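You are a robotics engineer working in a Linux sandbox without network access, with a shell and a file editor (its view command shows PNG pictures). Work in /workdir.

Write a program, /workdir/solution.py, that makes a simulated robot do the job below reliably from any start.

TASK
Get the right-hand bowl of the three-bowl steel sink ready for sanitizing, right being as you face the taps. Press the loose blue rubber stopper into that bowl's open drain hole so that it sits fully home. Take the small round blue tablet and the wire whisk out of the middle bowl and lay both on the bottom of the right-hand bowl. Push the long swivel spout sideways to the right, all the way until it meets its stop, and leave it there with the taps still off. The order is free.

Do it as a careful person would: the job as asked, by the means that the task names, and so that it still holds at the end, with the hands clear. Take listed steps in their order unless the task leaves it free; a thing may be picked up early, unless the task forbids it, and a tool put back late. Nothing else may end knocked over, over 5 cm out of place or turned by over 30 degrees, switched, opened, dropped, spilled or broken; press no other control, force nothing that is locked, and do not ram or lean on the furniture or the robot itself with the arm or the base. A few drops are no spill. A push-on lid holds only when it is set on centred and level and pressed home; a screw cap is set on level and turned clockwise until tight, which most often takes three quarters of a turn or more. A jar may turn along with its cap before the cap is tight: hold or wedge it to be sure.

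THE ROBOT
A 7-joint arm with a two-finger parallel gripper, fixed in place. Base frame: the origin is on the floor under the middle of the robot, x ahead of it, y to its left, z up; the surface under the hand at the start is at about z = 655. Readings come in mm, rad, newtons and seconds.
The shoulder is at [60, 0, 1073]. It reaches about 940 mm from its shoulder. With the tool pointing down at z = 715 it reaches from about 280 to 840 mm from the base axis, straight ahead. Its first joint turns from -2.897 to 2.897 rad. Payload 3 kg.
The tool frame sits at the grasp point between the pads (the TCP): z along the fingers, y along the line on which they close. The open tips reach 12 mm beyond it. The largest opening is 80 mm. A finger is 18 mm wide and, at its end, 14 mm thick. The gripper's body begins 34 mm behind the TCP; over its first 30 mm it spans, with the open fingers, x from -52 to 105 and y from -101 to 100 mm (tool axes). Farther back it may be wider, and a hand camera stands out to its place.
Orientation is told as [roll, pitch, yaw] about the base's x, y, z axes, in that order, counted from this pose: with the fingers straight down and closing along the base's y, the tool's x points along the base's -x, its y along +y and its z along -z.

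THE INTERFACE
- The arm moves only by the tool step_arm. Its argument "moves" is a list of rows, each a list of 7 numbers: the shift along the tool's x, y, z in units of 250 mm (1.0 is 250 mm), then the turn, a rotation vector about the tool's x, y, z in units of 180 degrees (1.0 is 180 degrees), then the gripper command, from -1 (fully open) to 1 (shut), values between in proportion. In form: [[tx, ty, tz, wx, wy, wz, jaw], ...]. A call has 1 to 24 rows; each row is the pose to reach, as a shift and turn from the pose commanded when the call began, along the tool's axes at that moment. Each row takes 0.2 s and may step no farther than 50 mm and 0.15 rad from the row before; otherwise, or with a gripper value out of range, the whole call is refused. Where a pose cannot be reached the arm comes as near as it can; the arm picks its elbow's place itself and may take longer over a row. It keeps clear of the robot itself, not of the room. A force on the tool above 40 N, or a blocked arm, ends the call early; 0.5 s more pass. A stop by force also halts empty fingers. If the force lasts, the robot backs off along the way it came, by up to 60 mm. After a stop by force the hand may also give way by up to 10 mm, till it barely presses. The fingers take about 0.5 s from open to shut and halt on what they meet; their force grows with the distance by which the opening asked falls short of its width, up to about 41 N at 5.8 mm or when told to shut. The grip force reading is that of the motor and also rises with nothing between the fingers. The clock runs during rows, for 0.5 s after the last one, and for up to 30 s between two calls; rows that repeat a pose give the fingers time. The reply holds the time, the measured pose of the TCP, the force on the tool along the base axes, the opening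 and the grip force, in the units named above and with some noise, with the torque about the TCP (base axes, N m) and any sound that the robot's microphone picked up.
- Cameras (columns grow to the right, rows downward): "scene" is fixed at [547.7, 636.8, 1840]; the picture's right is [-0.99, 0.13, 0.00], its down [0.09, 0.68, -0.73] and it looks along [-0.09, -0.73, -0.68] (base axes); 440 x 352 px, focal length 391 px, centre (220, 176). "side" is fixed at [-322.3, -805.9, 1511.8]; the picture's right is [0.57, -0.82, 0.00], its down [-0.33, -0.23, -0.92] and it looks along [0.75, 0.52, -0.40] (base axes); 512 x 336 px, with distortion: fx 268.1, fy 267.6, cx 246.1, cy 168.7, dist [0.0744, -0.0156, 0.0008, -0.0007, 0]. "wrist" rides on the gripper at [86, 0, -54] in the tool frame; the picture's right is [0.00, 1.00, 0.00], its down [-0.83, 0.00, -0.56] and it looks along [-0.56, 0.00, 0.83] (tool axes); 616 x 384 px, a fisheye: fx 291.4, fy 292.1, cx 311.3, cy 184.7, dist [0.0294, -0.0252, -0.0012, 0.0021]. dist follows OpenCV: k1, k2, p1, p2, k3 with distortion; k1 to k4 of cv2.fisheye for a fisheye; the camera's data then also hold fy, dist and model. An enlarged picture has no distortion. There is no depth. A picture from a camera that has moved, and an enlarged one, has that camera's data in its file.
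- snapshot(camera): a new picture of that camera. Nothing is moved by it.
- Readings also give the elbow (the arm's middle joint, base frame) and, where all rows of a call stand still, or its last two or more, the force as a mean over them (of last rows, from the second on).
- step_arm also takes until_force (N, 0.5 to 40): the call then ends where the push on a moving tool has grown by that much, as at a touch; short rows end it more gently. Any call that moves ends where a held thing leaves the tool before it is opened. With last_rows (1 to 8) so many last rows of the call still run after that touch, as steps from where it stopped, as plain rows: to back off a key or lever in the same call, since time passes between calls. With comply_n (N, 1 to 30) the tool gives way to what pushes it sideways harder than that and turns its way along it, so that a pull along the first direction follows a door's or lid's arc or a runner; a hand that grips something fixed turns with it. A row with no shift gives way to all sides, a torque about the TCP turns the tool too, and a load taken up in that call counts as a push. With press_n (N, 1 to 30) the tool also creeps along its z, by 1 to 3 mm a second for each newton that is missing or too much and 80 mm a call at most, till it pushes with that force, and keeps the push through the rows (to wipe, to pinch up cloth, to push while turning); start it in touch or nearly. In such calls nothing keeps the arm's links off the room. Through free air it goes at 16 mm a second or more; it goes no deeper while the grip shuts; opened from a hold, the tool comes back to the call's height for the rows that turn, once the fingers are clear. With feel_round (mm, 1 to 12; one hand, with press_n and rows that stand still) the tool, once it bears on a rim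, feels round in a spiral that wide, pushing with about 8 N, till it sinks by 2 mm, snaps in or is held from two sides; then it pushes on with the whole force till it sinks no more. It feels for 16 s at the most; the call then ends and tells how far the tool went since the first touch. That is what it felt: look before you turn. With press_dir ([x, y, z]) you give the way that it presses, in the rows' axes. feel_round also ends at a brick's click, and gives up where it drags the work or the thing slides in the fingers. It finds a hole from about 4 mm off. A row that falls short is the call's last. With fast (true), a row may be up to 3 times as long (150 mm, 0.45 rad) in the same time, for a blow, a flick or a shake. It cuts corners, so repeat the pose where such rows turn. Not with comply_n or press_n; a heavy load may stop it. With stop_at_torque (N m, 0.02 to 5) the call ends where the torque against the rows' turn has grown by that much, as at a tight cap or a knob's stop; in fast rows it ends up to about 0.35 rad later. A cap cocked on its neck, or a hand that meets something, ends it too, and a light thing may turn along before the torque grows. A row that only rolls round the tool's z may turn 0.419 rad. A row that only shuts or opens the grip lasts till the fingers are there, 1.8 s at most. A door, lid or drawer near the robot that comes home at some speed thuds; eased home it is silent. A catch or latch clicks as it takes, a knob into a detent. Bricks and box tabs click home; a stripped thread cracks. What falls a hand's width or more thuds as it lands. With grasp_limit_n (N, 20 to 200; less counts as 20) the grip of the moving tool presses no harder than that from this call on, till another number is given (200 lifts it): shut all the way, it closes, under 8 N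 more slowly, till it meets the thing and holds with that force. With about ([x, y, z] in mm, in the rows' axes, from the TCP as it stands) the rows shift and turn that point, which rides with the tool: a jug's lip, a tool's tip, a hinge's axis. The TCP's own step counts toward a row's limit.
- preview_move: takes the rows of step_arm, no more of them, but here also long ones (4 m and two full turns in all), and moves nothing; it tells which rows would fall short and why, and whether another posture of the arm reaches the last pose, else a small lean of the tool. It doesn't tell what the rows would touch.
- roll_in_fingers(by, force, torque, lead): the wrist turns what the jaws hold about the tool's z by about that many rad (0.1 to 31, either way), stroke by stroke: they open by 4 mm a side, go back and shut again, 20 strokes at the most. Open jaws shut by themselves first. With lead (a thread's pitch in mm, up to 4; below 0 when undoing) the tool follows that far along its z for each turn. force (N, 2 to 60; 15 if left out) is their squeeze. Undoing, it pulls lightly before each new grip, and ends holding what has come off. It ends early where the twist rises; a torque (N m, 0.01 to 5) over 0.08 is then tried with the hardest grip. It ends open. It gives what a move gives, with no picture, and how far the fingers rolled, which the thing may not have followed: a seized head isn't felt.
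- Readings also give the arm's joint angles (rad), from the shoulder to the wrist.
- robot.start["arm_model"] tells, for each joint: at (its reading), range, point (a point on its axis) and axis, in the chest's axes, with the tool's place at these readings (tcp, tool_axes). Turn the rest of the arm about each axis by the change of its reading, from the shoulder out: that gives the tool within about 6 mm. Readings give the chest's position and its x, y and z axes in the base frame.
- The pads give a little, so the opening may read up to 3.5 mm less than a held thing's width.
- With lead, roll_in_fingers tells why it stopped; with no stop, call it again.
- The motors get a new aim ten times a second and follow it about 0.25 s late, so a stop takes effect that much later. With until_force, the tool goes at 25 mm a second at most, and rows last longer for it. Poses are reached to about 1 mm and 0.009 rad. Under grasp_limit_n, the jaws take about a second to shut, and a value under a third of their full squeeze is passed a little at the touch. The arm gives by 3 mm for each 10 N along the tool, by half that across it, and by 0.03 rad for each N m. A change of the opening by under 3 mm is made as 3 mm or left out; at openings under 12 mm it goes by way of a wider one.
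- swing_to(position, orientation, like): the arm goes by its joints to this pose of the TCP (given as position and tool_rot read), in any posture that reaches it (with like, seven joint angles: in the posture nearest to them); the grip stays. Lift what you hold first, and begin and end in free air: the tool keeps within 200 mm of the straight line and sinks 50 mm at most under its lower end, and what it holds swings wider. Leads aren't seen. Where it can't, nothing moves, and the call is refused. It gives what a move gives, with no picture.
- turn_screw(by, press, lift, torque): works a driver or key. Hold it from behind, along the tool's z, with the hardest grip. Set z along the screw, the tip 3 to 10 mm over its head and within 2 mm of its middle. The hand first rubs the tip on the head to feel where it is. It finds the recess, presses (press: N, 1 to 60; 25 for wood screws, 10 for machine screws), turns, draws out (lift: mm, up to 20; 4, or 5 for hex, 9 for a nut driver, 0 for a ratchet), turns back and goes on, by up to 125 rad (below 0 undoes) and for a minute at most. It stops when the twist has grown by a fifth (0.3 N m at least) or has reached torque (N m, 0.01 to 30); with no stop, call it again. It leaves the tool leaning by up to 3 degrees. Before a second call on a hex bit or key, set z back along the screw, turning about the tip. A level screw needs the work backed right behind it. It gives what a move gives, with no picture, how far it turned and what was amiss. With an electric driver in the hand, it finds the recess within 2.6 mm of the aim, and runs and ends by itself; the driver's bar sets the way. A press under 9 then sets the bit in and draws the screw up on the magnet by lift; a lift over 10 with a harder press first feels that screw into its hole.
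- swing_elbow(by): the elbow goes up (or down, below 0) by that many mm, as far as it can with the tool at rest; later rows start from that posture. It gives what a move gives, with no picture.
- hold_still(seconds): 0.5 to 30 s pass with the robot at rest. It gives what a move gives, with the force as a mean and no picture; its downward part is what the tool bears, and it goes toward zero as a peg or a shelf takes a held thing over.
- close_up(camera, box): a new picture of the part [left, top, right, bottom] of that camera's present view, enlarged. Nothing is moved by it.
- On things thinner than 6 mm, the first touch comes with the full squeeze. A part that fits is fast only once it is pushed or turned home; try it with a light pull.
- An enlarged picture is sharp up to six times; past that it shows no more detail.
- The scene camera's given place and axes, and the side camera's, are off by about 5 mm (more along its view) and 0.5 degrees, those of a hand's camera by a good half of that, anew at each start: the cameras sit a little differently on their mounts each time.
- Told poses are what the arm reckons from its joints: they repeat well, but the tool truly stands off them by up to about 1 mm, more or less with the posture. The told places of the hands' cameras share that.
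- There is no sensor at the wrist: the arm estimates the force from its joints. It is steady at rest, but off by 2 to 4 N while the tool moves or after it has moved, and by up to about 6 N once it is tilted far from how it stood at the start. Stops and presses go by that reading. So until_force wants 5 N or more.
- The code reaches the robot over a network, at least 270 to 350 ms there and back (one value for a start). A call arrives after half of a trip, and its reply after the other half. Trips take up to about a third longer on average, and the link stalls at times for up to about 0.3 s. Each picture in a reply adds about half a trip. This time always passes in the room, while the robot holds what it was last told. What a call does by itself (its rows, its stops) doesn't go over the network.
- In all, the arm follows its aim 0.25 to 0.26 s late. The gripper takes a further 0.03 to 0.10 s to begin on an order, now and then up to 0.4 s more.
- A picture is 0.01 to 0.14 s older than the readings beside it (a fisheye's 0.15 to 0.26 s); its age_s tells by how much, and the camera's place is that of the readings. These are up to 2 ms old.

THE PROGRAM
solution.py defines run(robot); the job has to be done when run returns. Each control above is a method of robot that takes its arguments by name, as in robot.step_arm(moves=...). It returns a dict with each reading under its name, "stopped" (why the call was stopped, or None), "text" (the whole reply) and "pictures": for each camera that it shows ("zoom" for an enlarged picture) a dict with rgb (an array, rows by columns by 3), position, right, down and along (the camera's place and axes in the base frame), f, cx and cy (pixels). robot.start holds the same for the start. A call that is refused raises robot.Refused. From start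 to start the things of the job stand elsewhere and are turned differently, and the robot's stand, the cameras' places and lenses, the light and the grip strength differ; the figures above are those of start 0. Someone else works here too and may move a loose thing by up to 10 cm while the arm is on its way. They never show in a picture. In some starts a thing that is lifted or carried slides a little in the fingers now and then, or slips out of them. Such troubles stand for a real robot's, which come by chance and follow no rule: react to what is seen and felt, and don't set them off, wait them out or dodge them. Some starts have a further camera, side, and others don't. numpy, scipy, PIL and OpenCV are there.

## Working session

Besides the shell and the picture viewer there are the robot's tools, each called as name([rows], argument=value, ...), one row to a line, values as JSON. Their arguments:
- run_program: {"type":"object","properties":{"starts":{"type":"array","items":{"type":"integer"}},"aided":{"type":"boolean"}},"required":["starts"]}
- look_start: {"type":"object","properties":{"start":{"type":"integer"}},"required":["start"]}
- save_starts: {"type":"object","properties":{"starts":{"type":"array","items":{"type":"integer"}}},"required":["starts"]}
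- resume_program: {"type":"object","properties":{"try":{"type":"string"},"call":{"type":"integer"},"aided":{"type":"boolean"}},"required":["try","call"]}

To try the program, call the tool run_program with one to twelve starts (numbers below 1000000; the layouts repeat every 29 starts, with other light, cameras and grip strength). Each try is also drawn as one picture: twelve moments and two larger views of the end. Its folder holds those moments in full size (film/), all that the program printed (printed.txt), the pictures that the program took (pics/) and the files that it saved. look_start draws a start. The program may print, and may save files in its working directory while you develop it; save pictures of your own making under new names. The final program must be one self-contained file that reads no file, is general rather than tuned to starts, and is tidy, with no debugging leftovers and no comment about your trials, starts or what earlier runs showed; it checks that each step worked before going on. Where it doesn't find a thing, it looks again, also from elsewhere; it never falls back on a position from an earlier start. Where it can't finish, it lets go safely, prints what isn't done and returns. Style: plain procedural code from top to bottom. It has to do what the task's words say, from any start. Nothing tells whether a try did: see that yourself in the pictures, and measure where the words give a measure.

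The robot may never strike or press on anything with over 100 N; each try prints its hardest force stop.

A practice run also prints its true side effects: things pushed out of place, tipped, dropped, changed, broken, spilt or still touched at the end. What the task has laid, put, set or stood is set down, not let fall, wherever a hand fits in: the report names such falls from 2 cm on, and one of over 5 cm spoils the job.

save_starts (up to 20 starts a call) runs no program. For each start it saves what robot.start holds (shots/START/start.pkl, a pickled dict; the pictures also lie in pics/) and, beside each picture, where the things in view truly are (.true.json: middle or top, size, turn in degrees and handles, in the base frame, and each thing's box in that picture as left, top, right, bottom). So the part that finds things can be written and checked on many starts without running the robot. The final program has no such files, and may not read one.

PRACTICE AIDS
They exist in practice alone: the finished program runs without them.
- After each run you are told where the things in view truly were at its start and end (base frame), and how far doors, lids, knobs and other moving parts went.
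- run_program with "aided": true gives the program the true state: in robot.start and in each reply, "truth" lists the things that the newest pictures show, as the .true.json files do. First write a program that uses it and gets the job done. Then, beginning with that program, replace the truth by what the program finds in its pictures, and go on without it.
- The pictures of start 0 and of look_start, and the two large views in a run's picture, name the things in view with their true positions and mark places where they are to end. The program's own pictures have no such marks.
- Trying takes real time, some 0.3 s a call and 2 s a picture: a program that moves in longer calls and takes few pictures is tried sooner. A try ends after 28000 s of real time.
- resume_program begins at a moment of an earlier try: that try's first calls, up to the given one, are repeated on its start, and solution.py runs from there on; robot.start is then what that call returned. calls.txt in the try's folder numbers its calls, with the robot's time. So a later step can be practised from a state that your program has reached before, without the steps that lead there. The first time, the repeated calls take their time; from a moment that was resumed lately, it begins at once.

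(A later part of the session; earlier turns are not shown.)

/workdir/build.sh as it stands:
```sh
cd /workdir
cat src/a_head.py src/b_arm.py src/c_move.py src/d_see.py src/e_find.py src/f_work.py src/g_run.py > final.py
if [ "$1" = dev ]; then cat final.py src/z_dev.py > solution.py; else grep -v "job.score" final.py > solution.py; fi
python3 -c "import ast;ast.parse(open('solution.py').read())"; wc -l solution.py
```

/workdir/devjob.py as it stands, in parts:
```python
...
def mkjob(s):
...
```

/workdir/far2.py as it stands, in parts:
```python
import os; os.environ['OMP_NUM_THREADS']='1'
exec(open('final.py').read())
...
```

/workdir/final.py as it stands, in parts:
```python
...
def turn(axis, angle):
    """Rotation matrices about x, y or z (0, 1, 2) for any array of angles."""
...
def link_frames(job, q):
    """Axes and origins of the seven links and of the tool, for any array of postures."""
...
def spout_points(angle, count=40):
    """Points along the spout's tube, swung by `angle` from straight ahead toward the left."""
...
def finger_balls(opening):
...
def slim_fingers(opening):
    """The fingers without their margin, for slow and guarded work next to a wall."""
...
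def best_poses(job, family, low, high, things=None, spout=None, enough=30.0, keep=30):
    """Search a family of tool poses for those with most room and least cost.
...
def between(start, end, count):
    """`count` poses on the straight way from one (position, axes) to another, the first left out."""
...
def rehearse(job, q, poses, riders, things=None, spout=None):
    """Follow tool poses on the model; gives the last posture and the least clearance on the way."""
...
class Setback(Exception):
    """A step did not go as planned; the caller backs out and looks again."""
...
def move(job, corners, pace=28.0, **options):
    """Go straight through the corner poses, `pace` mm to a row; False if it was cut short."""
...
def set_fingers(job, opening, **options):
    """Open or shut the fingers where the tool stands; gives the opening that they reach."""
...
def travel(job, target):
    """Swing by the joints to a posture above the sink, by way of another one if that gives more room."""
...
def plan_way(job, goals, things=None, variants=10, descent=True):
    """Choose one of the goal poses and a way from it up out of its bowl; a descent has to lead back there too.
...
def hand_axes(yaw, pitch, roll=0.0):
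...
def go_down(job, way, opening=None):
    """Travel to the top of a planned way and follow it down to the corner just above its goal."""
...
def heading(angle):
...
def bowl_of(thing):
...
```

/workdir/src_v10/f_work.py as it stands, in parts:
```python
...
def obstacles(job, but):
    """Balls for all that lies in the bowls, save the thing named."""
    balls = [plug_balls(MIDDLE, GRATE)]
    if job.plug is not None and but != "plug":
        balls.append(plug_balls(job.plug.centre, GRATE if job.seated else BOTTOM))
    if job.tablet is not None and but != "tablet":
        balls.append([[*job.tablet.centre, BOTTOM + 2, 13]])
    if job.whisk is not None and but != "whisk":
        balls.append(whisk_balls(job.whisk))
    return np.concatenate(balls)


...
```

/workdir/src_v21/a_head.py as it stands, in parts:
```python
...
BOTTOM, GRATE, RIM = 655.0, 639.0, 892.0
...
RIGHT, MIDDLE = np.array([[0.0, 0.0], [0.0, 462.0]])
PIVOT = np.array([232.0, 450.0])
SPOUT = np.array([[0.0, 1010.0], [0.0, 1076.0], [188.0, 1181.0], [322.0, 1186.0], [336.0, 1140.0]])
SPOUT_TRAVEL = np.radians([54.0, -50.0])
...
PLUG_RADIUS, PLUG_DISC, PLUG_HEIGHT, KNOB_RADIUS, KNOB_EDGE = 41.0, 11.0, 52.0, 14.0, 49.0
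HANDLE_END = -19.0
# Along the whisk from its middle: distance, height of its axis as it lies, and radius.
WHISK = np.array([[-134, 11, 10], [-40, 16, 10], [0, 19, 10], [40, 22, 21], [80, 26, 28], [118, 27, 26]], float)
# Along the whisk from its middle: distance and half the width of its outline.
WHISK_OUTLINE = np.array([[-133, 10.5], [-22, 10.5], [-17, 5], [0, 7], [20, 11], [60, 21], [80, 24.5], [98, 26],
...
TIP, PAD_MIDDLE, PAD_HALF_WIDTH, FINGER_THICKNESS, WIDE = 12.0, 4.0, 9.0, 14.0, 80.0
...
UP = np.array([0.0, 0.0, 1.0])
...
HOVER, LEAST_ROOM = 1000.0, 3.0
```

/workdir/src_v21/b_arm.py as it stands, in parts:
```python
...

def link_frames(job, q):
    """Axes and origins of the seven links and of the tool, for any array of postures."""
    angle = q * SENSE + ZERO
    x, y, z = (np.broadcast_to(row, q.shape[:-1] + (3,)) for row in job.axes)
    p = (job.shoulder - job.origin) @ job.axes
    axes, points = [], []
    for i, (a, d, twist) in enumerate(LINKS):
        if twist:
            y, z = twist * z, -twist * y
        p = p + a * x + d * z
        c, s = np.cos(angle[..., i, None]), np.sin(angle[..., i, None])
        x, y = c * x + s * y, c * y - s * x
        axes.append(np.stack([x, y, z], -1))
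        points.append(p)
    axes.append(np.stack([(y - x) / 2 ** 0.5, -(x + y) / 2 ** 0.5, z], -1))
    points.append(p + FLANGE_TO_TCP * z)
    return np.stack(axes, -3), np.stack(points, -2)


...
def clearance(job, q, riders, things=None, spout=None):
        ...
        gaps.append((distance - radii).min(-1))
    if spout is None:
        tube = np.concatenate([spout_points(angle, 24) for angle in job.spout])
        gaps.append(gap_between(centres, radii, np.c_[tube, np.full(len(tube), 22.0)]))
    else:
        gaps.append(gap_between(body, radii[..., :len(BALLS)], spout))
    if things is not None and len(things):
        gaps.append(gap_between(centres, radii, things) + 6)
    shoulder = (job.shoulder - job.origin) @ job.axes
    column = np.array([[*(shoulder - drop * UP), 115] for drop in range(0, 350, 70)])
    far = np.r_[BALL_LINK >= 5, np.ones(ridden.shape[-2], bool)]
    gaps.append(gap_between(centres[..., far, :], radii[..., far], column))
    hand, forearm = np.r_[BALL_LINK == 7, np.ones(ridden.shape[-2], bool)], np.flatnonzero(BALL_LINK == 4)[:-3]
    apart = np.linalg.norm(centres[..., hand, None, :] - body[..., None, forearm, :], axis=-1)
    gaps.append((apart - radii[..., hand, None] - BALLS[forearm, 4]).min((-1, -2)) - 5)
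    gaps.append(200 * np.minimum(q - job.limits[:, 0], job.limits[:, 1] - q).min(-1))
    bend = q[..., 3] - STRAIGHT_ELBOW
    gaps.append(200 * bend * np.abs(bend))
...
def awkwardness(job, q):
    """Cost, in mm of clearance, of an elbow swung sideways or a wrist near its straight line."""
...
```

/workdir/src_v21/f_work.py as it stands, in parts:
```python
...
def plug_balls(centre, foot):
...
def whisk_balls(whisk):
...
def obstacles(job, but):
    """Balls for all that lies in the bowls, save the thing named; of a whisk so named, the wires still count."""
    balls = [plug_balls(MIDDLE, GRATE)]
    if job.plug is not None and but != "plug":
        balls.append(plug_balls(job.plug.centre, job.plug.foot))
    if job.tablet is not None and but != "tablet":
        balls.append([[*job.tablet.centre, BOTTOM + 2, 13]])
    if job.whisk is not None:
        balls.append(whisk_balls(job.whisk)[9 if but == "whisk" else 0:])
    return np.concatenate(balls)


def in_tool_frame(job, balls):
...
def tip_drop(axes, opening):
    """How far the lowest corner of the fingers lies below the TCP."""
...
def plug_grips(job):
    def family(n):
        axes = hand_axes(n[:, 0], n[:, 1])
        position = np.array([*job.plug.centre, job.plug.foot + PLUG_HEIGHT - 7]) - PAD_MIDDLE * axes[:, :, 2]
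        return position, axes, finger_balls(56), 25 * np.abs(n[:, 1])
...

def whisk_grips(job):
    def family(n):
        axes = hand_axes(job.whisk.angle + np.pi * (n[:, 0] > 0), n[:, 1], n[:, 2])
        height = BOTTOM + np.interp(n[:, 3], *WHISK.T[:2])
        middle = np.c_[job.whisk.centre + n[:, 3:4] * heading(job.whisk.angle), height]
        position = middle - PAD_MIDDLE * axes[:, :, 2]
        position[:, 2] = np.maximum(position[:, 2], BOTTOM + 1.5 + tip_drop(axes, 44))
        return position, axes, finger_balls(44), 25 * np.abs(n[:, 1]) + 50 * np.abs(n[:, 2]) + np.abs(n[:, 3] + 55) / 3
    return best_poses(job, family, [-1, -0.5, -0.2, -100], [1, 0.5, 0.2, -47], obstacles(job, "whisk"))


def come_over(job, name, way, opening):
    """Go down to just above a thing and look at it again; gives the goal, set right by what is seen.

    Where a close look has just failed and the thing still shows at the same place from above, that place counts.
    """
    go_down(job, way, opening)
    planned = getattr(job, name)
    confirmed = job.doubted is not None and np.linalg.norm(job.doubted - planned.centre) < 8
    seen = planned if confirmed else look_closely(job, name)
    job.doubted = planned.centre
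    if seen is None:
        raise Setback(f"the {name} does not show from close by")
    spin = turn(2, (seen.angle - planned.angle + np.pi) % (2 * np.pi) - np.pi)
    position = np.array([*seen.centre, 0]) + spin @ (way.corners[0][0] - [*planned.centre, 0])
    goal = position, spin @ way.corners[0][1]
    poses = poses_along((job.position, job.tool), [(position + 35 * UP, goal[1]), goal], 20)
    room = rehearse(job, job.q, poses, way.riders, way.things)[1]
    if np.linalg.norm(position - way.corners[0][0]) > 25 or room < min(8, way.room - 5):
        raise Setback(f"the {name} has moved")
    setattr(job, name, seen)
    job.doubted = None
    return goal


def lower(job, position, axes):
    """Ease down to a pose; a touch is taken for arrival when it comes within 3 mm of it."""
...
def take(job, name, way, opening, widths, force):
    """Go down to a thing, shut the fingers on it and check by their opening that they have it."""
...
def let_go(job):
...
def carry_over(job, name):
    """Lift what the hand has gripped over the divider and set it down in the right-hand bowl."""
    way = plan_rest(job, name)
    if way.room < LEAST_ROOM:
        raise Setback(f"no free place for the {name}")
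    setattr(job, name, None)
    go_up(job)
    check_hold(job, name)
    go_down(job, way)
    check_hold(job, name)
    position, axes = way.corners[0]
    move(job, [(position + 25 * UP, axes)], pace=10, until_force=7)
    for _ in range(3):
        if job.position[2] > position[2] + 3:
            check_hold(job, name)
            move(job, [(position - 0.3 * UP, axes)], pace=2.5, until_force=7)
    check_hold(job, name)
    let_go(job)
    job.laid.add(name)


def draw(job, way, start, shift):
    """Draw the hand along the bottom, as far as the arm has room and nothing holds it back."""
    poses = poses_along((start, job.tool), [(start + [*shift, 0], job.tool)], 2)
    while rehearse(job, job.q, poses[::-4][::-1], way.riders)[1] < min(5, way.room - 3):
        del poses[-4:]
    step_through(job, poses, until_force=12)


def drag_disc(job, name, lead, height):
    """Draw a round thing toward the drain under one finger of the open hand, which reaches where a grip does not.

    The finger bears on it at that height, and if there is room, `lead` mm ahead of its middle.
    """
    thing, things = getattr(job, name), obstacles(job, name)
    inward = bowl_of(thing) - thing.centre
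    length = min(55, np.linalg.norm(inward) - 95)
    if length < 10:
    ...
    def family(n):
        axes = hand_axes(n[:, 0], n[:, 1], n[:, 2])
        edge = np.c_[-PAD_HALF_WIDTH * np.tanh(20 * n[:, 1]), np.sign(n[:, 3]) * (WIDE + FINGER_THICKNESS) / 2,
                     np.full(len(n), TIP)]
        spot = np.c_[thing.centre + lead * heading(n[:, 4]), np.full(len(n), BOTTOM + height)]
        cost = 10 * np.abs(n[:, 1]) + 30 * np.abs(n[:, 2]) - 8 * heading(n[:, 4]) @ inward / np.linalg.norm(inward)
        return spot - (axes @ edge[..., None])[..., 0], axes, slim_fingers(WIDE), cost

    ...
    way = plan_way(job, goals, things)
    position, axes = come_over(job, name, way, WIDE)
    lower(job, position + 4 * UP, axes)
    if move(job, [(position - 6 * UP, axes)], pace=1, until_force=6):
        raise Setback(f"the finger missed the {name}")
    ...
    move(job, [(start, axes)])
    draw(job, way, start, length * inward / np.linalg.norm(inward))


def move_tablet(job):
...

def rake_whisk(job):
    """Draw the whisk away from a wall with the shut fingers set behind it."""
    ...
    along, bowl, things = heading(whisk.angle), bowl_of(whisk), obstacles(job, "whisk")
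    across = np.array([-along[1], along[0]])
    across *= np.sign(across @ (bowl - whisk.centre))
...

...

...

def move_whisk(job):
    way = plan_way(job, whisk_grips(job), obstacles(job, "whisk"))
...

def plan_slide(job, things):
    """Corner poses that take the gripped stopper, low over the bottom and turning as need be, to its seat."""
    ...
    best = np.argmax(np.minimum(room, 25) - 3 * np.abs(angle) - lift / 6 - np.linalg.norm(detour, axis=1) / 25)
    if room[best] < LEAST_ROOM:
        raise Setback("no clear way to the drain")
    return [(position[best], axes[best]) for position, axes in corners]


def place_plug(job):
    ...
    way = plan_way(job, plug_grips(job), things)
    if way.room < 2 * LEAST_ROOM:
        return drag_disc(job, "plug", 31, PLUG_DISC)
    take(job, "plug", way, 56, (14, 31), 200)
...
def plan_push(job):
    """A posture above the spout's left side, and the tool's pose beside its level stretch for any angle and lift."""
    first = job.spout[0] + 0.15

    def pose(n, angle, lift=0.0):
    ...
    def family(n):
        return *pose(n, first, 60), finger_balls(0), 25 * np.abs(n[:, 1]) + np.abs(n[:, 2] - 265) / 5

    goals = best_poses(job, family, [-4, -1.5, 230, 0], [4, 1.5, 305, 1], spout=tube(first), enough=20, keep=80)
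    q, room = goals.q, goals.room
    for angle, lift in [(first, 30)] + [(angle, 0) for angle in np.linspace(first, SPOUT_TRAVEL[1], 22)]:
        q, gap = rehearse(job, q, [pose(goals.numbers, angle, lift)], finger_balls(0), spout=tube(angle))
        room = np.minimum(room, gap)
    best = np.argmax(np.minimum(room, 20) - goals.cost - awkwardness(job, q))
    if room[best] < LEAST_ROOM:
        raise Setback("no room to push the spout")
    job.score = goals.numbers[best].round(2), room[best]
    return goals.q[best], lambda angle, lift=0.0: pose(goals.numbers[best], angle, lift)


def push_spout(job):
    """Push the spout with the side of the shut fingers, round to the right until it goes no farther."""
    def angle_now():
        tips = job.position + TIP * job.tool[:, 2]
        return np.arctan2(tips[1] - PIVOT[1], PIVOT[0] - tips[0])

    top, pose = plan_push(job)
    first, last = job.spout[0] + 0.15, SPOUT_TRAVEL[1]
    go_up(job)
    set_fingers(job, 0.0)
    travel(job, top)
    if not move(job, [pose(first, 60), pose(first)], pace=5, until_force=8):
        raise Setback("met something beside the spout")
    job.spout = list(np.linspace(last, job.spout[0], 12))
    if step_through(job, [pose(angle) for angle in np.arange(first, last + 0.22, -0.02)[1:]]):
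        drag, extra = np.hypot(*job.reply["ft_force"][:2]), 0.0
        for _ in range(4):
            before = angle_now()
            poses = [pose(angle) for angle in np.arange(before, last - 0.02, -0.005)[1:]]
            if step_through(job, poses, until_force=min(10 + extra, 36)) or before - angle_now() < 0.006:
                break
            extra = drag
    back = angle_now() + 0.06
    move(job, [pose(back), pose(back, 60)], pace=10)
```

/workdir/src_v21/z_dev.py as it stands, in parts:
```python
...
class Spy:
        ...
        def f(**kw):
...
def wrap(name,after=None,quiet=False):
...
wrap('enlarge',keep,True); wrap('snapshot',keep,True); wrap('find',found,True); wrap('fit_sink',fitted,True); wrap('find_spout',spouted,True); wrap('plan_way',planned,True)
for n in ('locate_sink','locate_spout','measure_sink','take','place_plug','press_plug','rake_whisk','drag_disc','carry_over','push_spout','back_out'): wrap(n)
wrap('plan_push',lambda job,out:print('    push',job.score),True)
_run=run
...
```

```bash
cd /workdir && python3 - <<'EOF'
p='src/f_work.py'; s=open(p).read()
def rep(a,b):
    global s
    assert s.count(a)==1,(s.count(a),a)
    s=s.replace(a,b)

rep('''    """Balls for all that lies in the bowls, save the thing named; of a whisk so named, the wires still count."""''',
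    '''    """Balls for all that lies in the bowls, save the thing named."""''')
rep('''    if job.whisk is not None:
        balls.append(whisk_balls(job.whisk)[9 if but == "whisk" else 0:])''',
'''    if job.whisk is not None and but != "whisk":
        balls.append(whisk_balls(job.whisk))''')

rep(s[s.index('def whisk_grips(job):'):s.index('def come_over(')],
'''def way_to_whisk(job, stretch, opening, roll, things):
    """A way to a grip across the whisk; `stretch` is the least, the best and the greatest distance along it."""
    def family(n):
        axes = hand_axes(job.whisk.angle + np.pi * (n[:, 0] > 0), n[:, 1], n[:, 2])
        height = BOTTOM + np.interp(n[:, 3], *WHISK.T[:2])
        middle = np.c_[job.whisk.centre + n[:, 3:4] * heading(job.whisk.angle), height]
        position = middle - PAD_MIDDLE * axes[:, :, 2]
        position[:, 2] = np.maximum(position[:, 2], BOTTOM + 1.5 + tip_drop(axes, opening))
        cost = 25 * np.abs(n[:, 1]) + 50 * np.abs(n[:, 2]) + np.abs(n[:, 3] - stretch[1]) / 3
        return position, axes, finger_balls(opening), cost
    goals = best_poses(job, family, [-1, -0.5, -roll, stretch[0]], [1, 0.5, roll, stretch[2]], things)
    return plan_way(job, goals, things)


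''')

rep(s[s.index('def drag_disc('):s.index('    def family(n):\n        axes = hand_axes(n[:, 0], n[:, 1], n[:, 2])\n        edge')],
'''def drag(job, name, centre, shift, lead, height):
    """Draw a thing along under one finger of the open hand, which reaches where a grip does not.

    The finger bears on it at that height, and if there is room, `lead` mm ahead of `centre`.
    """
    things = obstacles(job, name)
    if name == "plug":
        things = np.concatenate([things, plug_balls(centre, BOTTOM)[-2:]])

''')
rep('''spot = np.c_[thing.centre + lead''','''spot = np.c_[centre + lead''')
rep('''heading(n[:, 4]) @ inward / np.linalg.norm(inward)''','''heading(n[:, 4]) @ shift / np.linalg.norm(shift)''')
rep('''    if move(job, [(position - 6 * UP, axes)], pace=1, until_force=6):''',
    '''    if move(job, [(position - max(6, height / 4) * UP, axes)], pace=1, until_force=6):''')
rep('''    draw(job, way, start, length * inward / np.linalg.norm(inward))

''','''    draw(job, way, start, shift)


def drag_disc(job, name, lead, height):
    """Drag a round thing away from the walls, toward its bowl's drain."""
    thing = getattr(job, name)
    inward = bowl_of(thing) - thing.centre
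    length = min(55, np.linalg.norm(inward) - 95)
    if length < 10:
        raise Setback(f"no room for the hand at the {name}")
    drag(job, name, thing.centre, length * inward / np.linalg.norm(inward), lead, height)

''')

rep(s[s.index('def rake_whisk('):s.index('    across = np.array([-along[1]')],
'''def roll_whisk(job):
    """Roll the whisk's wires under one finger toward the front of the bowl, past the drain."""
    wires, bowl = job.whisk.centre + WIRES[1] * heading(job.whisk.angle), bowl_of(job.whisk)
    ahead = bowl + [-120, np.copysign(120, wires[1] - bowl[1])] - wires
    drag(job, "whisk", wires, 75 * ahead / np.linalg.norm(ahead), -9, 2 * WHISK[-1, 2])


def rake_whisk(job):
    """Draw the whisk away from a wall with the shut fingers set behind it; roll it if they cannot get there."""
    whisk = job.whisk
    along, bowl, things = heading(whisk.angle), bowl_of(whisk), obstacles(job, "whisk")
''')
rep('''    position, axes = way.corners[0]
    go_down(job, way, 0.0)
    lower(job, position, axes)
''','''    if way.room < LEAST_ROOM:
        return roll_whisk(job)
    position, axes = way.corners[0]
    job.whisk = None
    go_down(job, way, 0.0)
    lower(job, position, axes)
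''')

rep(s[s.index('def move_whisk('):s.index('def plan_slide(')],
'''def tow_whisk(job):
    """Slide the whisk, held by its wires, round the drain to where its handle is within reach."""
    whisk, job.whisk = job.whisk, None
    things, load = obstacles(job, "whisk"), in_tool_frame(job, whisk_balls(whisk) - [0, 0, 0, 4])
    riders = np.concatenate([slim_fingers(WIDE), load])

    def pose(n):
        return job.position + [0, 0, 3] + n * [1, 1, 0], turn(2, n[..., 2]) @ job.tool

    paths, q = np.zeros((1, 1, 3)), job.q[None]
    for _ in range(3):
        pick = job.random.integers(len(q), size=700)
        ends = paths[pick, -1] + job.random.normal([-30, 0, 0], [50, 50, 0.35], (len(pick), 3))
        q, room = rehearse(job, q[pick], between(pose(paths[pick, -1]), pose(ends), 8), riders, things)
        clear = room > LEAST_ROOM
        if not clear.any():
            raise Setback("no clear way for the whisk")
        paths, q = np.concatenate([paths[pick], ends[:, None]], 1)[clear], q[clear]
    position, axes = pose(paths[:, -1])
    handle = (position + axes @ load[4, :3])[:, :2]
    cost = (np.maximum(np.linalg.norm(handle - link_frames(job, job.q)[1][0, :2], axis=1), 730)
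            + np.maximum(np.abs(handle - bowl_of(whisk)).max(1), 90) - np.minimum(room[clear], 25))
    move(job, [pose(n) for n in paths[np.argmin(cost)]], pace=5, until_force=15)
    let_go(job)


def move_whisk(job):
    things = obstacles(job, "whisk")
    way = way_to_whisk(job, HANDLE, 44, 0.2, np.concatenate([things, whisk_balls(job.whisk)[9:]]))
    if way.room >= 10:
        take(job, "whisk", way, 44, (12, 25), 200)
        job.load = in_tool_frame(job, whisk_balls(job.whisk))
        return carry_over(job, "whisk")
    way = way_to_whisk(job, WIRES, WIDE, 0.35, things)
    if way.room < 10:
        return rake_whisk(job)
    take(job, "whisk", way, WIDE, (35, 60), 20)
    tow_whisk(job)


''')

rep('''    if room[best] < LEAST_ROOM:
        raise Setback("no room to push the spout")
    job.score = goals.numbers[best].round(2), room[best]
    return goals.q[best], lambda angle, lift=0.0: pose(goals.numbers[best], angle, lift)
''','''    job.score = goals.numbers[best].round(2), room[best]
    return goals.q[best], lambda angle, lift=0.0: pose(goals.numbers[best], angle, lift), room[best]


def hook_spout(job):
    """Push a far-off spout part of the way round with the left finger of the open hand, which straddles it."""
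    first, last = job.spout[0], max(job.spout[0] - 0.55, SPOUT_TRAVEL[1] + 0.1)
    stations = [(first, 15, 65), (first, 15, 30), (first, 15, 0), *[(a, 0, 0) for a in np.linspace(first, last, 8)],
                (last, 15, 0), (last, 15, 65)]

    def pose(n, angle, gap, lift):
        side = np.sign(n[..., :1])
        axes = hand_axes(np.pi * (n[..., 0] < 0) - first + n[..., 1], n[..., 2], n[..., 3])
        contact = [*PIVOT, SPOUT[3, 1]] + n[..., 4:] * [-np.cos(angle), np.sin(angle), 0]
        return contact - side * (WIDE / 2 - 12 - gap) * axes[..., 1] + (6 - lift) * axes[..., 2], axes

    def family(n):
        return *pose(n, first, 15, 0), finger_balls(WIDE), 15 * np.abs(n[:, 2]) + 15 * np.abs(n[:, 3])

    def tube(angle):
        return np.c_[spout_points(angle), np.full(40, 6.0)]

    goals = best_poses(job, family, [-1, 0, -0.5, -0.75, 250], [1, 0.4, 0.5, 0.75, 300], spout=tube(first), keep=80)
    top, room = rehearse(job, goals.q, [pose(goals.numbers, *station) for station in stations[2::-1]],
                         finger_balls(WIDE), spout=tube(first))
    q = top
    for station in stations:
        q, gap = rehearse(job, q, [pose(goals.numbers, *station)], finger_balls(WIDE), spout=tube(station[0]))
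        room = np.minimum(room, gap)
    best = np.argmax(np.minimum(room, 20) - goals.cost)
    job.score = goals.numbers[best].round(2), room[best]
    if room[best] < LEAST_ROOM:
        raise Setback("no room to push the spout")
    poses = [pose(goals.numbers[best], *station) for station in stations]
    go_up(job)
    set_fingers(job, WIDE)
    travel(job, top[best])
    job.spout = list(np.linspace(last, first, 6))
    if move(job, poses[:3], pace=5, until_force=8):
        move(job, poses[3:-1], pace=5)
    move(job, [(job.position - 65 * job.tool[:, 2], job.tool)], pace=10)
''')
rep('''    top, pose = plan_push(job)
''','''    top, pose, room = plan_push(job)
    if room < LEAST_ROOM:
        return hook_spout(job)
''')
open(p,'w').write(s)

p='src/a_head.py'; s=open(p).read()
rep('''HANDLE_END = -19.0
''','''HANDLE_END = -19.0
# Along the whisk from its middle: the least, the best and the greatest distance for a grip on these parts.
HANDLE, WIRES = (-100.0, -55.0, -47.0), (85.0, 98.0, 112.0)
''')
open(p,'w').write(s)
p='src/z_dev.py'; s=open(p).read()
rep("'rake_whisk','drag_disc',","'rake_whisk','drag','tow_whisk',")
rep("wrap('plan_push',","wrap('hook_spout',lambda job,out:print('    hook',job.score)); wrap('plan_push',")
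open(p,'w').write(s)
EOF
sh build.sh dev && cat > far3.py <<'EOF'
import os,time; os.environ['OMP_NUM_THREADS']='1'
exec(open('final.py').read())
from devjob import mkjob,things
np.set_printoptions(suppress=True,legacy='1.25',precision=2)
job=mkjob(27)
class Stop(Exception): pass
def go_up(job): raise Stop
for deg in (47,47,47,50,35,15,-5,-20,-35):
    job.spout=[np.radians(deg)]
    r=plan_push(job)[2]
    try: hook_spout(job)
    except (Setback,Stop) as e: print(deg,round(r,1),repr(e),job.score)
job.spout=[np.radians(47)]
P,T,W,a=things(27); job.plug=job.tablet=None
for d,da in (((0,0),0),((-15,-5),-6),((-20,-10),-8),((-30,-10),-10),((-30,-35),-6)):
    job.whisk=SimpleNamespace(centre=W+d,angle=a+np.radians(da)); th=obstacles(job,'whisk')
    w=way_to_whisk(job,WIRES,WIDE,0.35,th); print(d,da,(job.whisk.centre+98*heading(job.whisk.angle)-MIDDLE).round(),w.numbers,round(w.room,1))
EOF
python3 far3.py
```

```text
1418 solution.py
47 -6.7 Stop() (array([ -0.58,   0.12,   0.09,  -0.75, 299.13]), 19.97323572308482)
47 -3.0 Stop() (array([ -0.66,   0.22,   0.14,  -0.75, 297.58]), 20.833065435733424)
47 -5.6 Stop() (array([ -0.51,   0.28,   0.18,  -0.75, 298.26]), 21.076774893476653)
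50 -999.0 Stop() (array([ -0.24,   0.34,   0.37,  -0.75, 299.61]), 17.684859286959657)
35 5.7 Stop() (array([ -0.89,   0.07,  -0.  ,  -0.51, 297.23]), 22.367628595490793)
15 20.4 Stop() (array([ -0.4 ,   0.35,   0.21,  -0.01, 296.91]), 22.845185736068593)
-5 -999.0 Setback('no room to push the spout') (array([  0.52,   0.03,  -0.  ,   0.  , 300.  ]), -999.0)
-20 -999.0 Setback('no room to push the spout') (array([  0.18,   0.18,  -0.03,  -0.  , 295.26]), -999.0)
-35 -999.0 Setback('no room to push the spout') (array([  0.2 ,   0.14,  -0.16,  -0.05, 298.9 ]), -999.0)
(0, 0) 0 [ 78. -23.] [-0.76 -0.   -0.01 97.52] -999.0
(-15, -5) -6 [ 53. -27.] [  0.56  -0.1   -0.35 111.81] -5.6
(-20, -10) -8 [ 44. -32.] [ -0.16   0.12   0.27 111.76] 2.2
(-30, -10) -10 [ 31. -31.] [  0.93  -0.13  -0.17 111.45] 12.3
(-30, -35) -6 [ 38. -57.] [ -0.6    0.07   0.22 101.22] 7.6
```

```bash
cd /workdir && python3 - <<'EOF'
p='src/f_work.py'; s=open(p).read()
def rep(a,b):
    global s
    assert s.count(a)==1,(s.count(a),a)
    s=s.replace(a,b)
rep('''    """A posture above the spout's left side, and the tool's pose beside its level stretch for any angle and lift."""
    first = job.spout[0] + 0.15
''','''    """A posture above the spout's left side, the tool's pose beside it for any angle and lift, and the room."""
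    first, last = job.spout[0] + 0.15, SPOUT_TRAVEL[1]
    farther = max(first, last, key=lambda angle: np.linalg.norm(spout_points(angle)[-1] - shoulder_of(job)))
''')
rep('''return *pose(n, first, 60), finger_balls(0), 25''','''return *pose(n, farther, 60), finger_balls(0), 25''')
rep('''spout=tube(first), enough=20, keep=80)
    q, room = goals.q, goals.room
    for angle, lift in [(first, 30)] + [(angle, 0) for angle in np.linspace(first, SPOUT_TRAVEL[1], 22)]:
''','''spout=tube(farther), enough=20, keep=80)
    back = [pose(goals.numbers, angle, 60) for angle in np.linspace(farther, first, 22)]
    top = rehearse(job, goals.q, back, finger_balls(0))[0]
    q, room = top, goals.room
    for angle, lift in [(first, 60), (first, 30)] + [(angle, 0) for angle in np.linspace(first, last, 22)]:
''')
rep('''- goals.cost - awkwardness(job, q))
    job.score = goals.numbers[best].round(2), room[best]
    return goals.q[best], lambda''','''- goals.cost - awkwardness(job, top) - awkwardness(job, q))
    job.score = goals.numbers[best].round(2), room[best]
    return top[best], lambda''')
rep('''    first, last = job.spout[0], max(job.spout[0] - 0.55, SPOUT_TRAVEL[1] + 0.1)
''','''    first, last = job.spout[0], job.spout[0] / 3
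''')
rep('''    if way.room < 10:
        return rake_whisk(job)''','''    if way.room < 2 * LEAST_ROOM:
        return rake_whisk(job)''')
rep('''handle - link_frames(job, job.q)[1][0, :2]''','''handle - shoulder_of(job)[:2]''')
open(p,'w').write(s)
p='src/b_arm.py'; s=open(p).read()
rep('''def link_frames(job, q):''','''def shoulder_of(job):
    return (job.shoulder - job.origin) @ job.axes


def link_frames(job, q):''')
rep('''    p = (job.shoulder - job.origin) @ job.axes
''','''    p = shoulder_of(job)
''')
rep('''    shoulder = (job.shoulder - job.origin) @ job.axes
    column = np.array([[*(shoulder - drop * UP), 115]''','''    column = np.array([[*(shoulder_of(job) - drop * UP), 115]''')
open(p,'w').write(s)
EOF
cp final.py final_prev.py; sh build.sh dev && cat > far4.py <<'EOF'
import os,time; os.environ['OMP_NUM_THREADS']='1'
import numpy as np
from devjob import mkjob,things
np.set_printoptions(suppress=True,legacy='1.25',precision=2)
old={}; new={}
exec(open('final_prev.py').read(),old); exec(open('final.py').read(),new)
seen=set()
for s in range(29):
    job=mkjob(s); k=tuple(((job.shoulder-job.origin)@job.axes)[:2].round(-1))
    if k in seen: continue
    seen.add(k); out=[]
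    for deg in (47,15,-5,-25,-42):
        job.spout=[np.radians(deg)]
        a=old['plan_push'](job)[2]; pa=job.score[0][1]; b=new['plan_push'](job)[2]; pb=job.score[0][1]
        out.append('%4.0f/%4.0f(%.1f/%.1f)'%(a,b,abs(pa),abs(pb)))
    print(s,k,' '.join(out))
EOF
python3 far4.py
```

```text
1424 solution.py
0 (-500.0, 460.0)   30/  28(0.0/0.0)   30/  28(0.0/0.0)   30/  30(0.0/0.0)   31/  28(0.0/0.0)   28/  30(0.0/0.0)
1 (-450.0, 510.0)   30/  30(0.0/0.0)   28/  28(0.0/0.0)   30/  31(0.0/0.0)   28/  28(0.0/0.0)   29/  30(0.0/0.0)
2 (-550.0, 410.0)   30/  28(0.0/0.0)   28/  28(0.0/0.0)   28/  30(0.0/0.0)   30/  28(0.0/0.0)   29/  28(0.0/0.0)
3 (-500.0, 410.0)   31/  30(0.0/0.0)   28/  28(0.0/0.0)   28/  28(0.0/0.0)   30/  32(0.0/0.0)   28/  30(0.0/0.0)
5 (-510.0, 420.0)   28/  28(0.0/0.0)   30/  30(0.0/0.0)   30/  28(0.0/0.0)   30/  28(0.0/0.0)   30/  31(0.0/0.0)
6 (-560.0, 370.0)   20/  25(0.1/0.1)   28/  29(0.0/0.0)   30/  28(0.0/0.0)   31/  28(0.0/0.0)   28/  31(0.0/0.0)
7 (-460.0, 550.0)   28/  28(0.0/0.0)   28/  30(0.0/0.0)   28/  30(0.0/0.0)   28/  30(0.0/0.0)   29/  29(0.0/0.0)
8 (-460.0, 500.0)   30/  28(0.0/0.0)   28/  30(0.0/0.0)   30/  31(0.0/0.0)   30/  30(0.0/0.0)   30/  28(0.0/0.0)
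10 (-610.0, 420.0)   20/  25(0.2/0.2)   28/  21(0.0/0.0)   31/  21(0.0/0.0)   28/  22(0.0/0.0)   28/  24(0.0/0.0)
12 (-400.0, 460.0)   28/  28(0.0/0.0)   28/  28(0.0/0.0)   30/  28(0.0/0.0)   29/  30(0.0/0.0)   30/  29(0.0/0.0)
13 (-560.0, 470.0)   29/  30(0.0/0.0)   29/  28(0.0/0.0)   30/  28(0.0/0.0)   29/  28(0.0/0.0)   29/  30(0.0/0.0)
17 (-450.0, 460.0)   28/  30(0.0/0.0)   28/  29(0.0/0.0)   30/  30(0.0/0.0)   28/  31(0.0/0.0)   31/  31(0.0/0.0)
24 (-450.0, 410.0)   30/  30(0.0/0.0)   28/  28(0.0/0.0)   29/  30(0.0/0.0)   29/  30(0.0/0.0)   30/  31(0.0/0.0)
26 (-660.0, 370.0)   22/  20(0.4/0.4)    9/  20(0.0/0.2)    7/  23(0.0/0.2)    8/  21(0.0/0.2)    8/  22(0.0/0.2)
27 (-760.0, 270.0)   -7/  -8(1.3/1.2)   21/  18(0.4/0.5) -999/  22(0.2/0.5) -999/  25(0.2/0.5)   20/  22(0.4/0.5)
28 (-560.0, 450.0)   28/  30(0.0/0.0)   28/  30(0.0/0.0)   30/  29(0.0/0.0)   30/  28(0.0/0.0)   32/  29(0.0/0.0)
```

run_program(starts=[27,56], aided=true)

```text
start 27: the program ran to its end; ended at 547 s after 193 calls; force stops 0; side effects: none; picture: runs/024_start27/film.png
truly, at the start (base frame, mm): sink stopper middle [649.0, 460.0, 681.0], turned -98.0 degrees; sanitize sink drain top [791.0, 349.0, 639.0], turned -45.0 degrees; sanitizer tablet middle [486.0, 572.0, 660.0], turned 133.0 degrees; sanitize sink top [791.0, 349.0, 655.0], turned -45.0 degrees; whisk middle [466.0, 784.0, 682.0], turned -45.0 degrees; sink spout middle [467.0, 837.0, 1142.0], turned to -45.0 degrees (shut -52.0, open 52.0)
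truly, at the end (base frame, mm): sink stopper middle [793.0, 351.0, 665.0], turned -159.0 degrees; sanitize sink drain top [791.0, 349.0, 639.0], turned -45.0 degrees; sanitizer tablet middle [704.0, 314.0, 660.0], turned 160.0 degrees; sanitize sink top [791.0, 349.0, 655.0], turned -45.0 degrees; whisk middle [705.0, 274.0, 680.0], turned 165.0 degrees; sink spout middle [652.0, 662.0, 1142.0], turned to 52.0 degrees (shut -52.0, open 52.0); cold tap middle [722.0, 746.0, 1057.0], turned to 0.0 degrees (shut 0.0, open 90.0); presoak button middle [1081.0, 250.0, 1218.0], slid to -0.0 (shut 0.0, open 4.0)
truly, parts that move: sink spout turns from -52 (shut) to 52 (open) degrees: -45 at the start, -45 to 52 on the way, 52 at the end; cold tap turns from 0 (shut) to 90 (open) degrees: 0 at the start, 0 to 0 on the way, 0 at the end; presoak button slides from 0 (shut) to 4 (open) mm: -0 at the start, -0 to -0 on the way, -0 at the end; hot tap turns from 0 (shut) to 90 (open) degrees: 0 at the start, 0 to 0 on the way, 0 at the end; pot soap knob turns from 0 (shut) to 90 (open) degrees: 0 at the start, 0 to 0 on the way, 0 at the end
All done.

start 56: the program ran to its end; ended at 949 s after 304 calls; force stops 1, the hardest at 40 N; side effects: none; picture: runs/024_start56/film.png
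truly, at the start (base frame, mm): sink stopper middle [649.0, 460.0, 681.0], turned -98.0 degrees; sanitize sink drain top [790.0, 350.0, 639.0], turned -45.0 degrees; sanitizer tablet middle [486.0, 572.0, 660.0], turned 133.0 degrees; sanitize sink top [790.0, 350.0, 655.0], turned -45.0 degrees; whisk middle [466.0, 784.0, 682.0], turned -45.0 degrees; sink spout middle [467.0, 837.0, 1142.0], turned to -45.0 degrees (shut -52.0, open 52.0)
truly, at the end (base frame, mm): sink stopper middle [790.0, 349.0, 665.0], turned -162.0 degrees; sanitize sink drain top [790.0, 350.0, 639.0], turned -45.0 degrees; sanitizer tablet middle [697.0, 318.0, 660.0], turned 16.0 degrees; sanitize sink top [790.0, 350.0, 655.0], turned -45.0 degrees; whisk middle [713.0, 256.0, 670.0], turned 164.0 degrees; sink spout middle [652.0, 662.0, 1142.0], turned to 52.0 degrees (shut -52.0, open 52.0); cold tap middle [722.0, 746.0, 1057.0], turned to 0.0 degrees (shut 0.0, open 90.0)
truly, parts that move: sink spout turns from -52 (shut) to 52 (open) degrees: -45 at the start, -45 to 52 on the way, 52 at the end; cold tap turns from 0 (shut) to 90 (open) degrees: 0 at the start, 0 to 0 on the way, 0 at the end; presoak button slides from 0 (shut) to 4 (open) mm: -0 at the start, -0 to -0 on the way, -0 at the end; hot tap turns from 0 (shut) to 90 (open) degrees: 0 at the start, 0 to 0 on the way, 0 at the end; pot soap knob turns from 0 (shut) to 90 (open) degrees: 0 at the start, 0 to 0 on the way, 0 at the end
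Setback: stopped on the way up (stopped in row 1: the force on the tool passed its limit at 40 N (the readings
Setback: the tablet has moved
All done.
```

```bash
cd /workdir && grep -v -E "^    fit|changed by as much|^    spout" runs/024_start27/log.txt | cut -c1-175 | sed -n '12,200p'
```

```text
    way [-0.17 -0.24] room 19.8 64.7
  press_plug [] -> True t 117.9 [  5.5  -1.1 701.2] 0.0
    find whisk [0.27 1.   0.57] seen (array([ 74., 538.]), 271) true (array([ 75., 537.]), 682, 0) ('err', array([-0.6,  0.7]), 1.0)
    find tablet 0.89 seen (array([-59., 374.]), 0) true (array([-61., 373.]), 660, 0) ('err', array([1.5, 1.3]), 0.0)
    way [-1.31  0.09] room 30.2 70.8
    find tablet 0.93 seen (array([-59., 373.]), 0) true (array([-61., 373.]), 660, 0) ('err', array([1.6, 1. ]), 0.0)
  take ['tablet'] ->  t 145.8 [-59.2 373.3 668.7] 21.4
    way [-88.54  36.53   0.44] room 29.6 63.9
  carry_over ['tablet'] ->  t 170.4 [-87.9  36.2 671.8] 37.6
    find plug 0.86 seen (array([ 3., -0.]), 0) true (array([ 1., -1.]), 665, 0) ('err', array([2.3, 0.6]), 0.0)
    find tablet 0.95 seen (array([-86.,  37.]), 0) true (array([-88.,  36.]), 660, 0) ('err', array([2. , 1.4]), 0.0)
    find whisk [0.27 1.   0.56] seen (array([ 74., 538.]), 272) true (array([ 75., 537.]), 682, 0) ('err', array([-0.9,  1.4]), 1.4)
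    way [  0.6    0.01  -0.   -54.74] room -999.0 -999.0
    way [-0.51  0.    0.   97.55] room -999.0 -999.0
    way [  1.41   0.   -43.06  29.01] room -999.0 -999.0
    way [ 1.12 -0.54 -0.05 -0.26 -2.39] room 19.6 63.5
    find whisk [0.26 0.94 0.58] seen (array([ 77., 538.]), 271) true (array([ 75., 537.]), 682, 0) ('err', array([2.4, 0.7]), 0.5)
  drag ['whisk'] ->  t 224.3 [-21.9 434.9 720.1] 79.5
  rake_whisk [] ->  t 224.3 [-21.9 434.9 720.1] 79.5
    find whisk [0.25 0.93 0.58] seen (array([ 59., 517.]), 269) true (array([ 54., 518.]), 681, 36) ('err', array([ 4.6, -1.2]), -0.9)
    way [ -0.21  -0.     0.   -55.22] room -999.0 -999.0
    way [ -0.02   0.1    0.35 111.4 ] room -14.7 61.8
    way [  3.24   0.57 120.    20.37] room -53.6 35.1
    way [ 0.77 -0.38 -0.   -0.66 -2.95] room 29.3 74.5
    find whisk [0.31 0.95 0.61] seen (array([ 61., 519.]), 269) true (array([ 54., 518.]), 681, 36) ('err', array([6.9, 1.2]), -1.4)
  drag ['whisk'] ->  t 267.1 [-31.  430.7 720.2] 79.5
  rake_whisk [] ->  t 267.1 [-31.  430.7 720.2] 79.5
    find whisk [0.29 0.78 0.59] seen (array([ 60., 501.]), 240) true (array([ 56., 504.]), 679, 53) ('err', array([ 4.8, -2.4]), -1.9)
    way [ -0.58  -0.     0.   -55.03] room -999.0 -999.0
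    way [  0.58  -0.14  -0.01 109.08] room 24.4 55.7
    find whisk [0.32 0.81 0.66] seen (array([ 65., 507.]), 240) true (array([ 56., 504.]), 679, 53) ('err', array([9.4, 3.6]), -2.7)
  take ['whisk'] ->  t 296.3 [  9.4 413.3 685.7] 51.5
  tow_whisk [] ->  t 323.0 [-71.8 353.1 689.9] 79.5
    find whisk [0.27 0.81 0.6 ] seen (array([  8., 420.]), 221) true (array([  3., 424.]), 680, 54) ('err', array([ 4.9, -4. ]), -3.5)
    way [  0.04  -0.5   -0.   -47.  ] room -25.1 57.0
    way [ 0.87  0.06  0.01 97.52] room 29.5 35.6
    find whisk [0.35 0.74 0.59] seen (array([ 10., 422.]), 221) true (array([  3., 424.]), 680, 54) ('err', array([ 6.2, -2.7]), -3.4)
  take ['whisk'] ->  t 356.4 [-63.4 358.  685.4] 53.1
  tow_whisk [] ->  t 387.8 [-83.6 487.5 688.7] 79.9
    find whisk [0.29 0.97 0.59] seen (array([-43., 405.]), 115) true (array([-39., 404.]), 680, 54) ('err', array([-4.1,  0.9]), -2.5)
    way [  0.21   0.06   0.   -53.65] room 29.7 46.4
    find whisk [0.35 0.62 0.64] seen (array([-41., 399.]), 115) true (array([-39., 404.]), 680, 54) ('err', array([-2.1, -5.1]), -2.2)
  take ['whisk'] ->  t 413.4 [-18.3 350.9 673.8] 19.1
    way [-93.56 -46.16   0.02] room 21.2 49.7
  carry_over ['whisk'] ->  t 436.3 [-94.1 -46.7 674. ] 44.6
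    find plug 0.86 seen (array([ 4., -1.]), 0) true (array([ 1., -1.]), 665, 0) ('err', array([ 2.7, -0.4]), 0.0)
    find whisk [0.24 1.   0.65] seen (array([-118.,    6.]), 117) true (array([-116.,    7.]), 680, 54) ('err', array([-2.5, -1.1]), -2.7)
    find tablet 0.98 seen (array([-85.,  37.]), 0) true (array([-88.,  36.]), 660, 0) ('err', array([2.6, 0.7]), 0.0)
    push (array([  0.54,  -1.3 , 286.09,   0.36]), -8.337499964674631)
  hook_spout [] ->  t 476.6 [ -89.7  491.  1217.7] 79.9
    hook (array([ -0.22,   0.32,   0.21,  -0.75, 299.83]), 20.38884645590002)
  push_spout [] ->  t 476.6 [ -89.7  491.  1217.7] 79.9
  locate_spout [] -> True t 489.0 [-154.6  313.4 1391.6] 79.9
    push (array([  3.01,   0.52, 278.13,   0.22]), 18.49124270221374)
  push_spout [] ->  t 529.1 [  22.3  260.1 1243.8] 0.0
  locate_spout [] -> True t 538.8 [-172.5  398.  1406.1] 79.9
    find plug 0.86 seen (array([ 4., -1.]), 0) true (array([ 1., -1.]), 665, 0) ('err', array([ 2.5, -0.6]), 0.0)
    find whisk [0.23 1.   0.63] seen (array([-118.,    4.]), 117) true (array([-116.,    7.]), 680, 54) ('err', array([-2.1, -2.5]), -2.7)
    find tablet 0.98 seen (array([-86.,  36.]), 0) true (array([-88.,  36.]), 660, 0) ('err', array([2.4, 0.3]), 0.0)
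All done.
```

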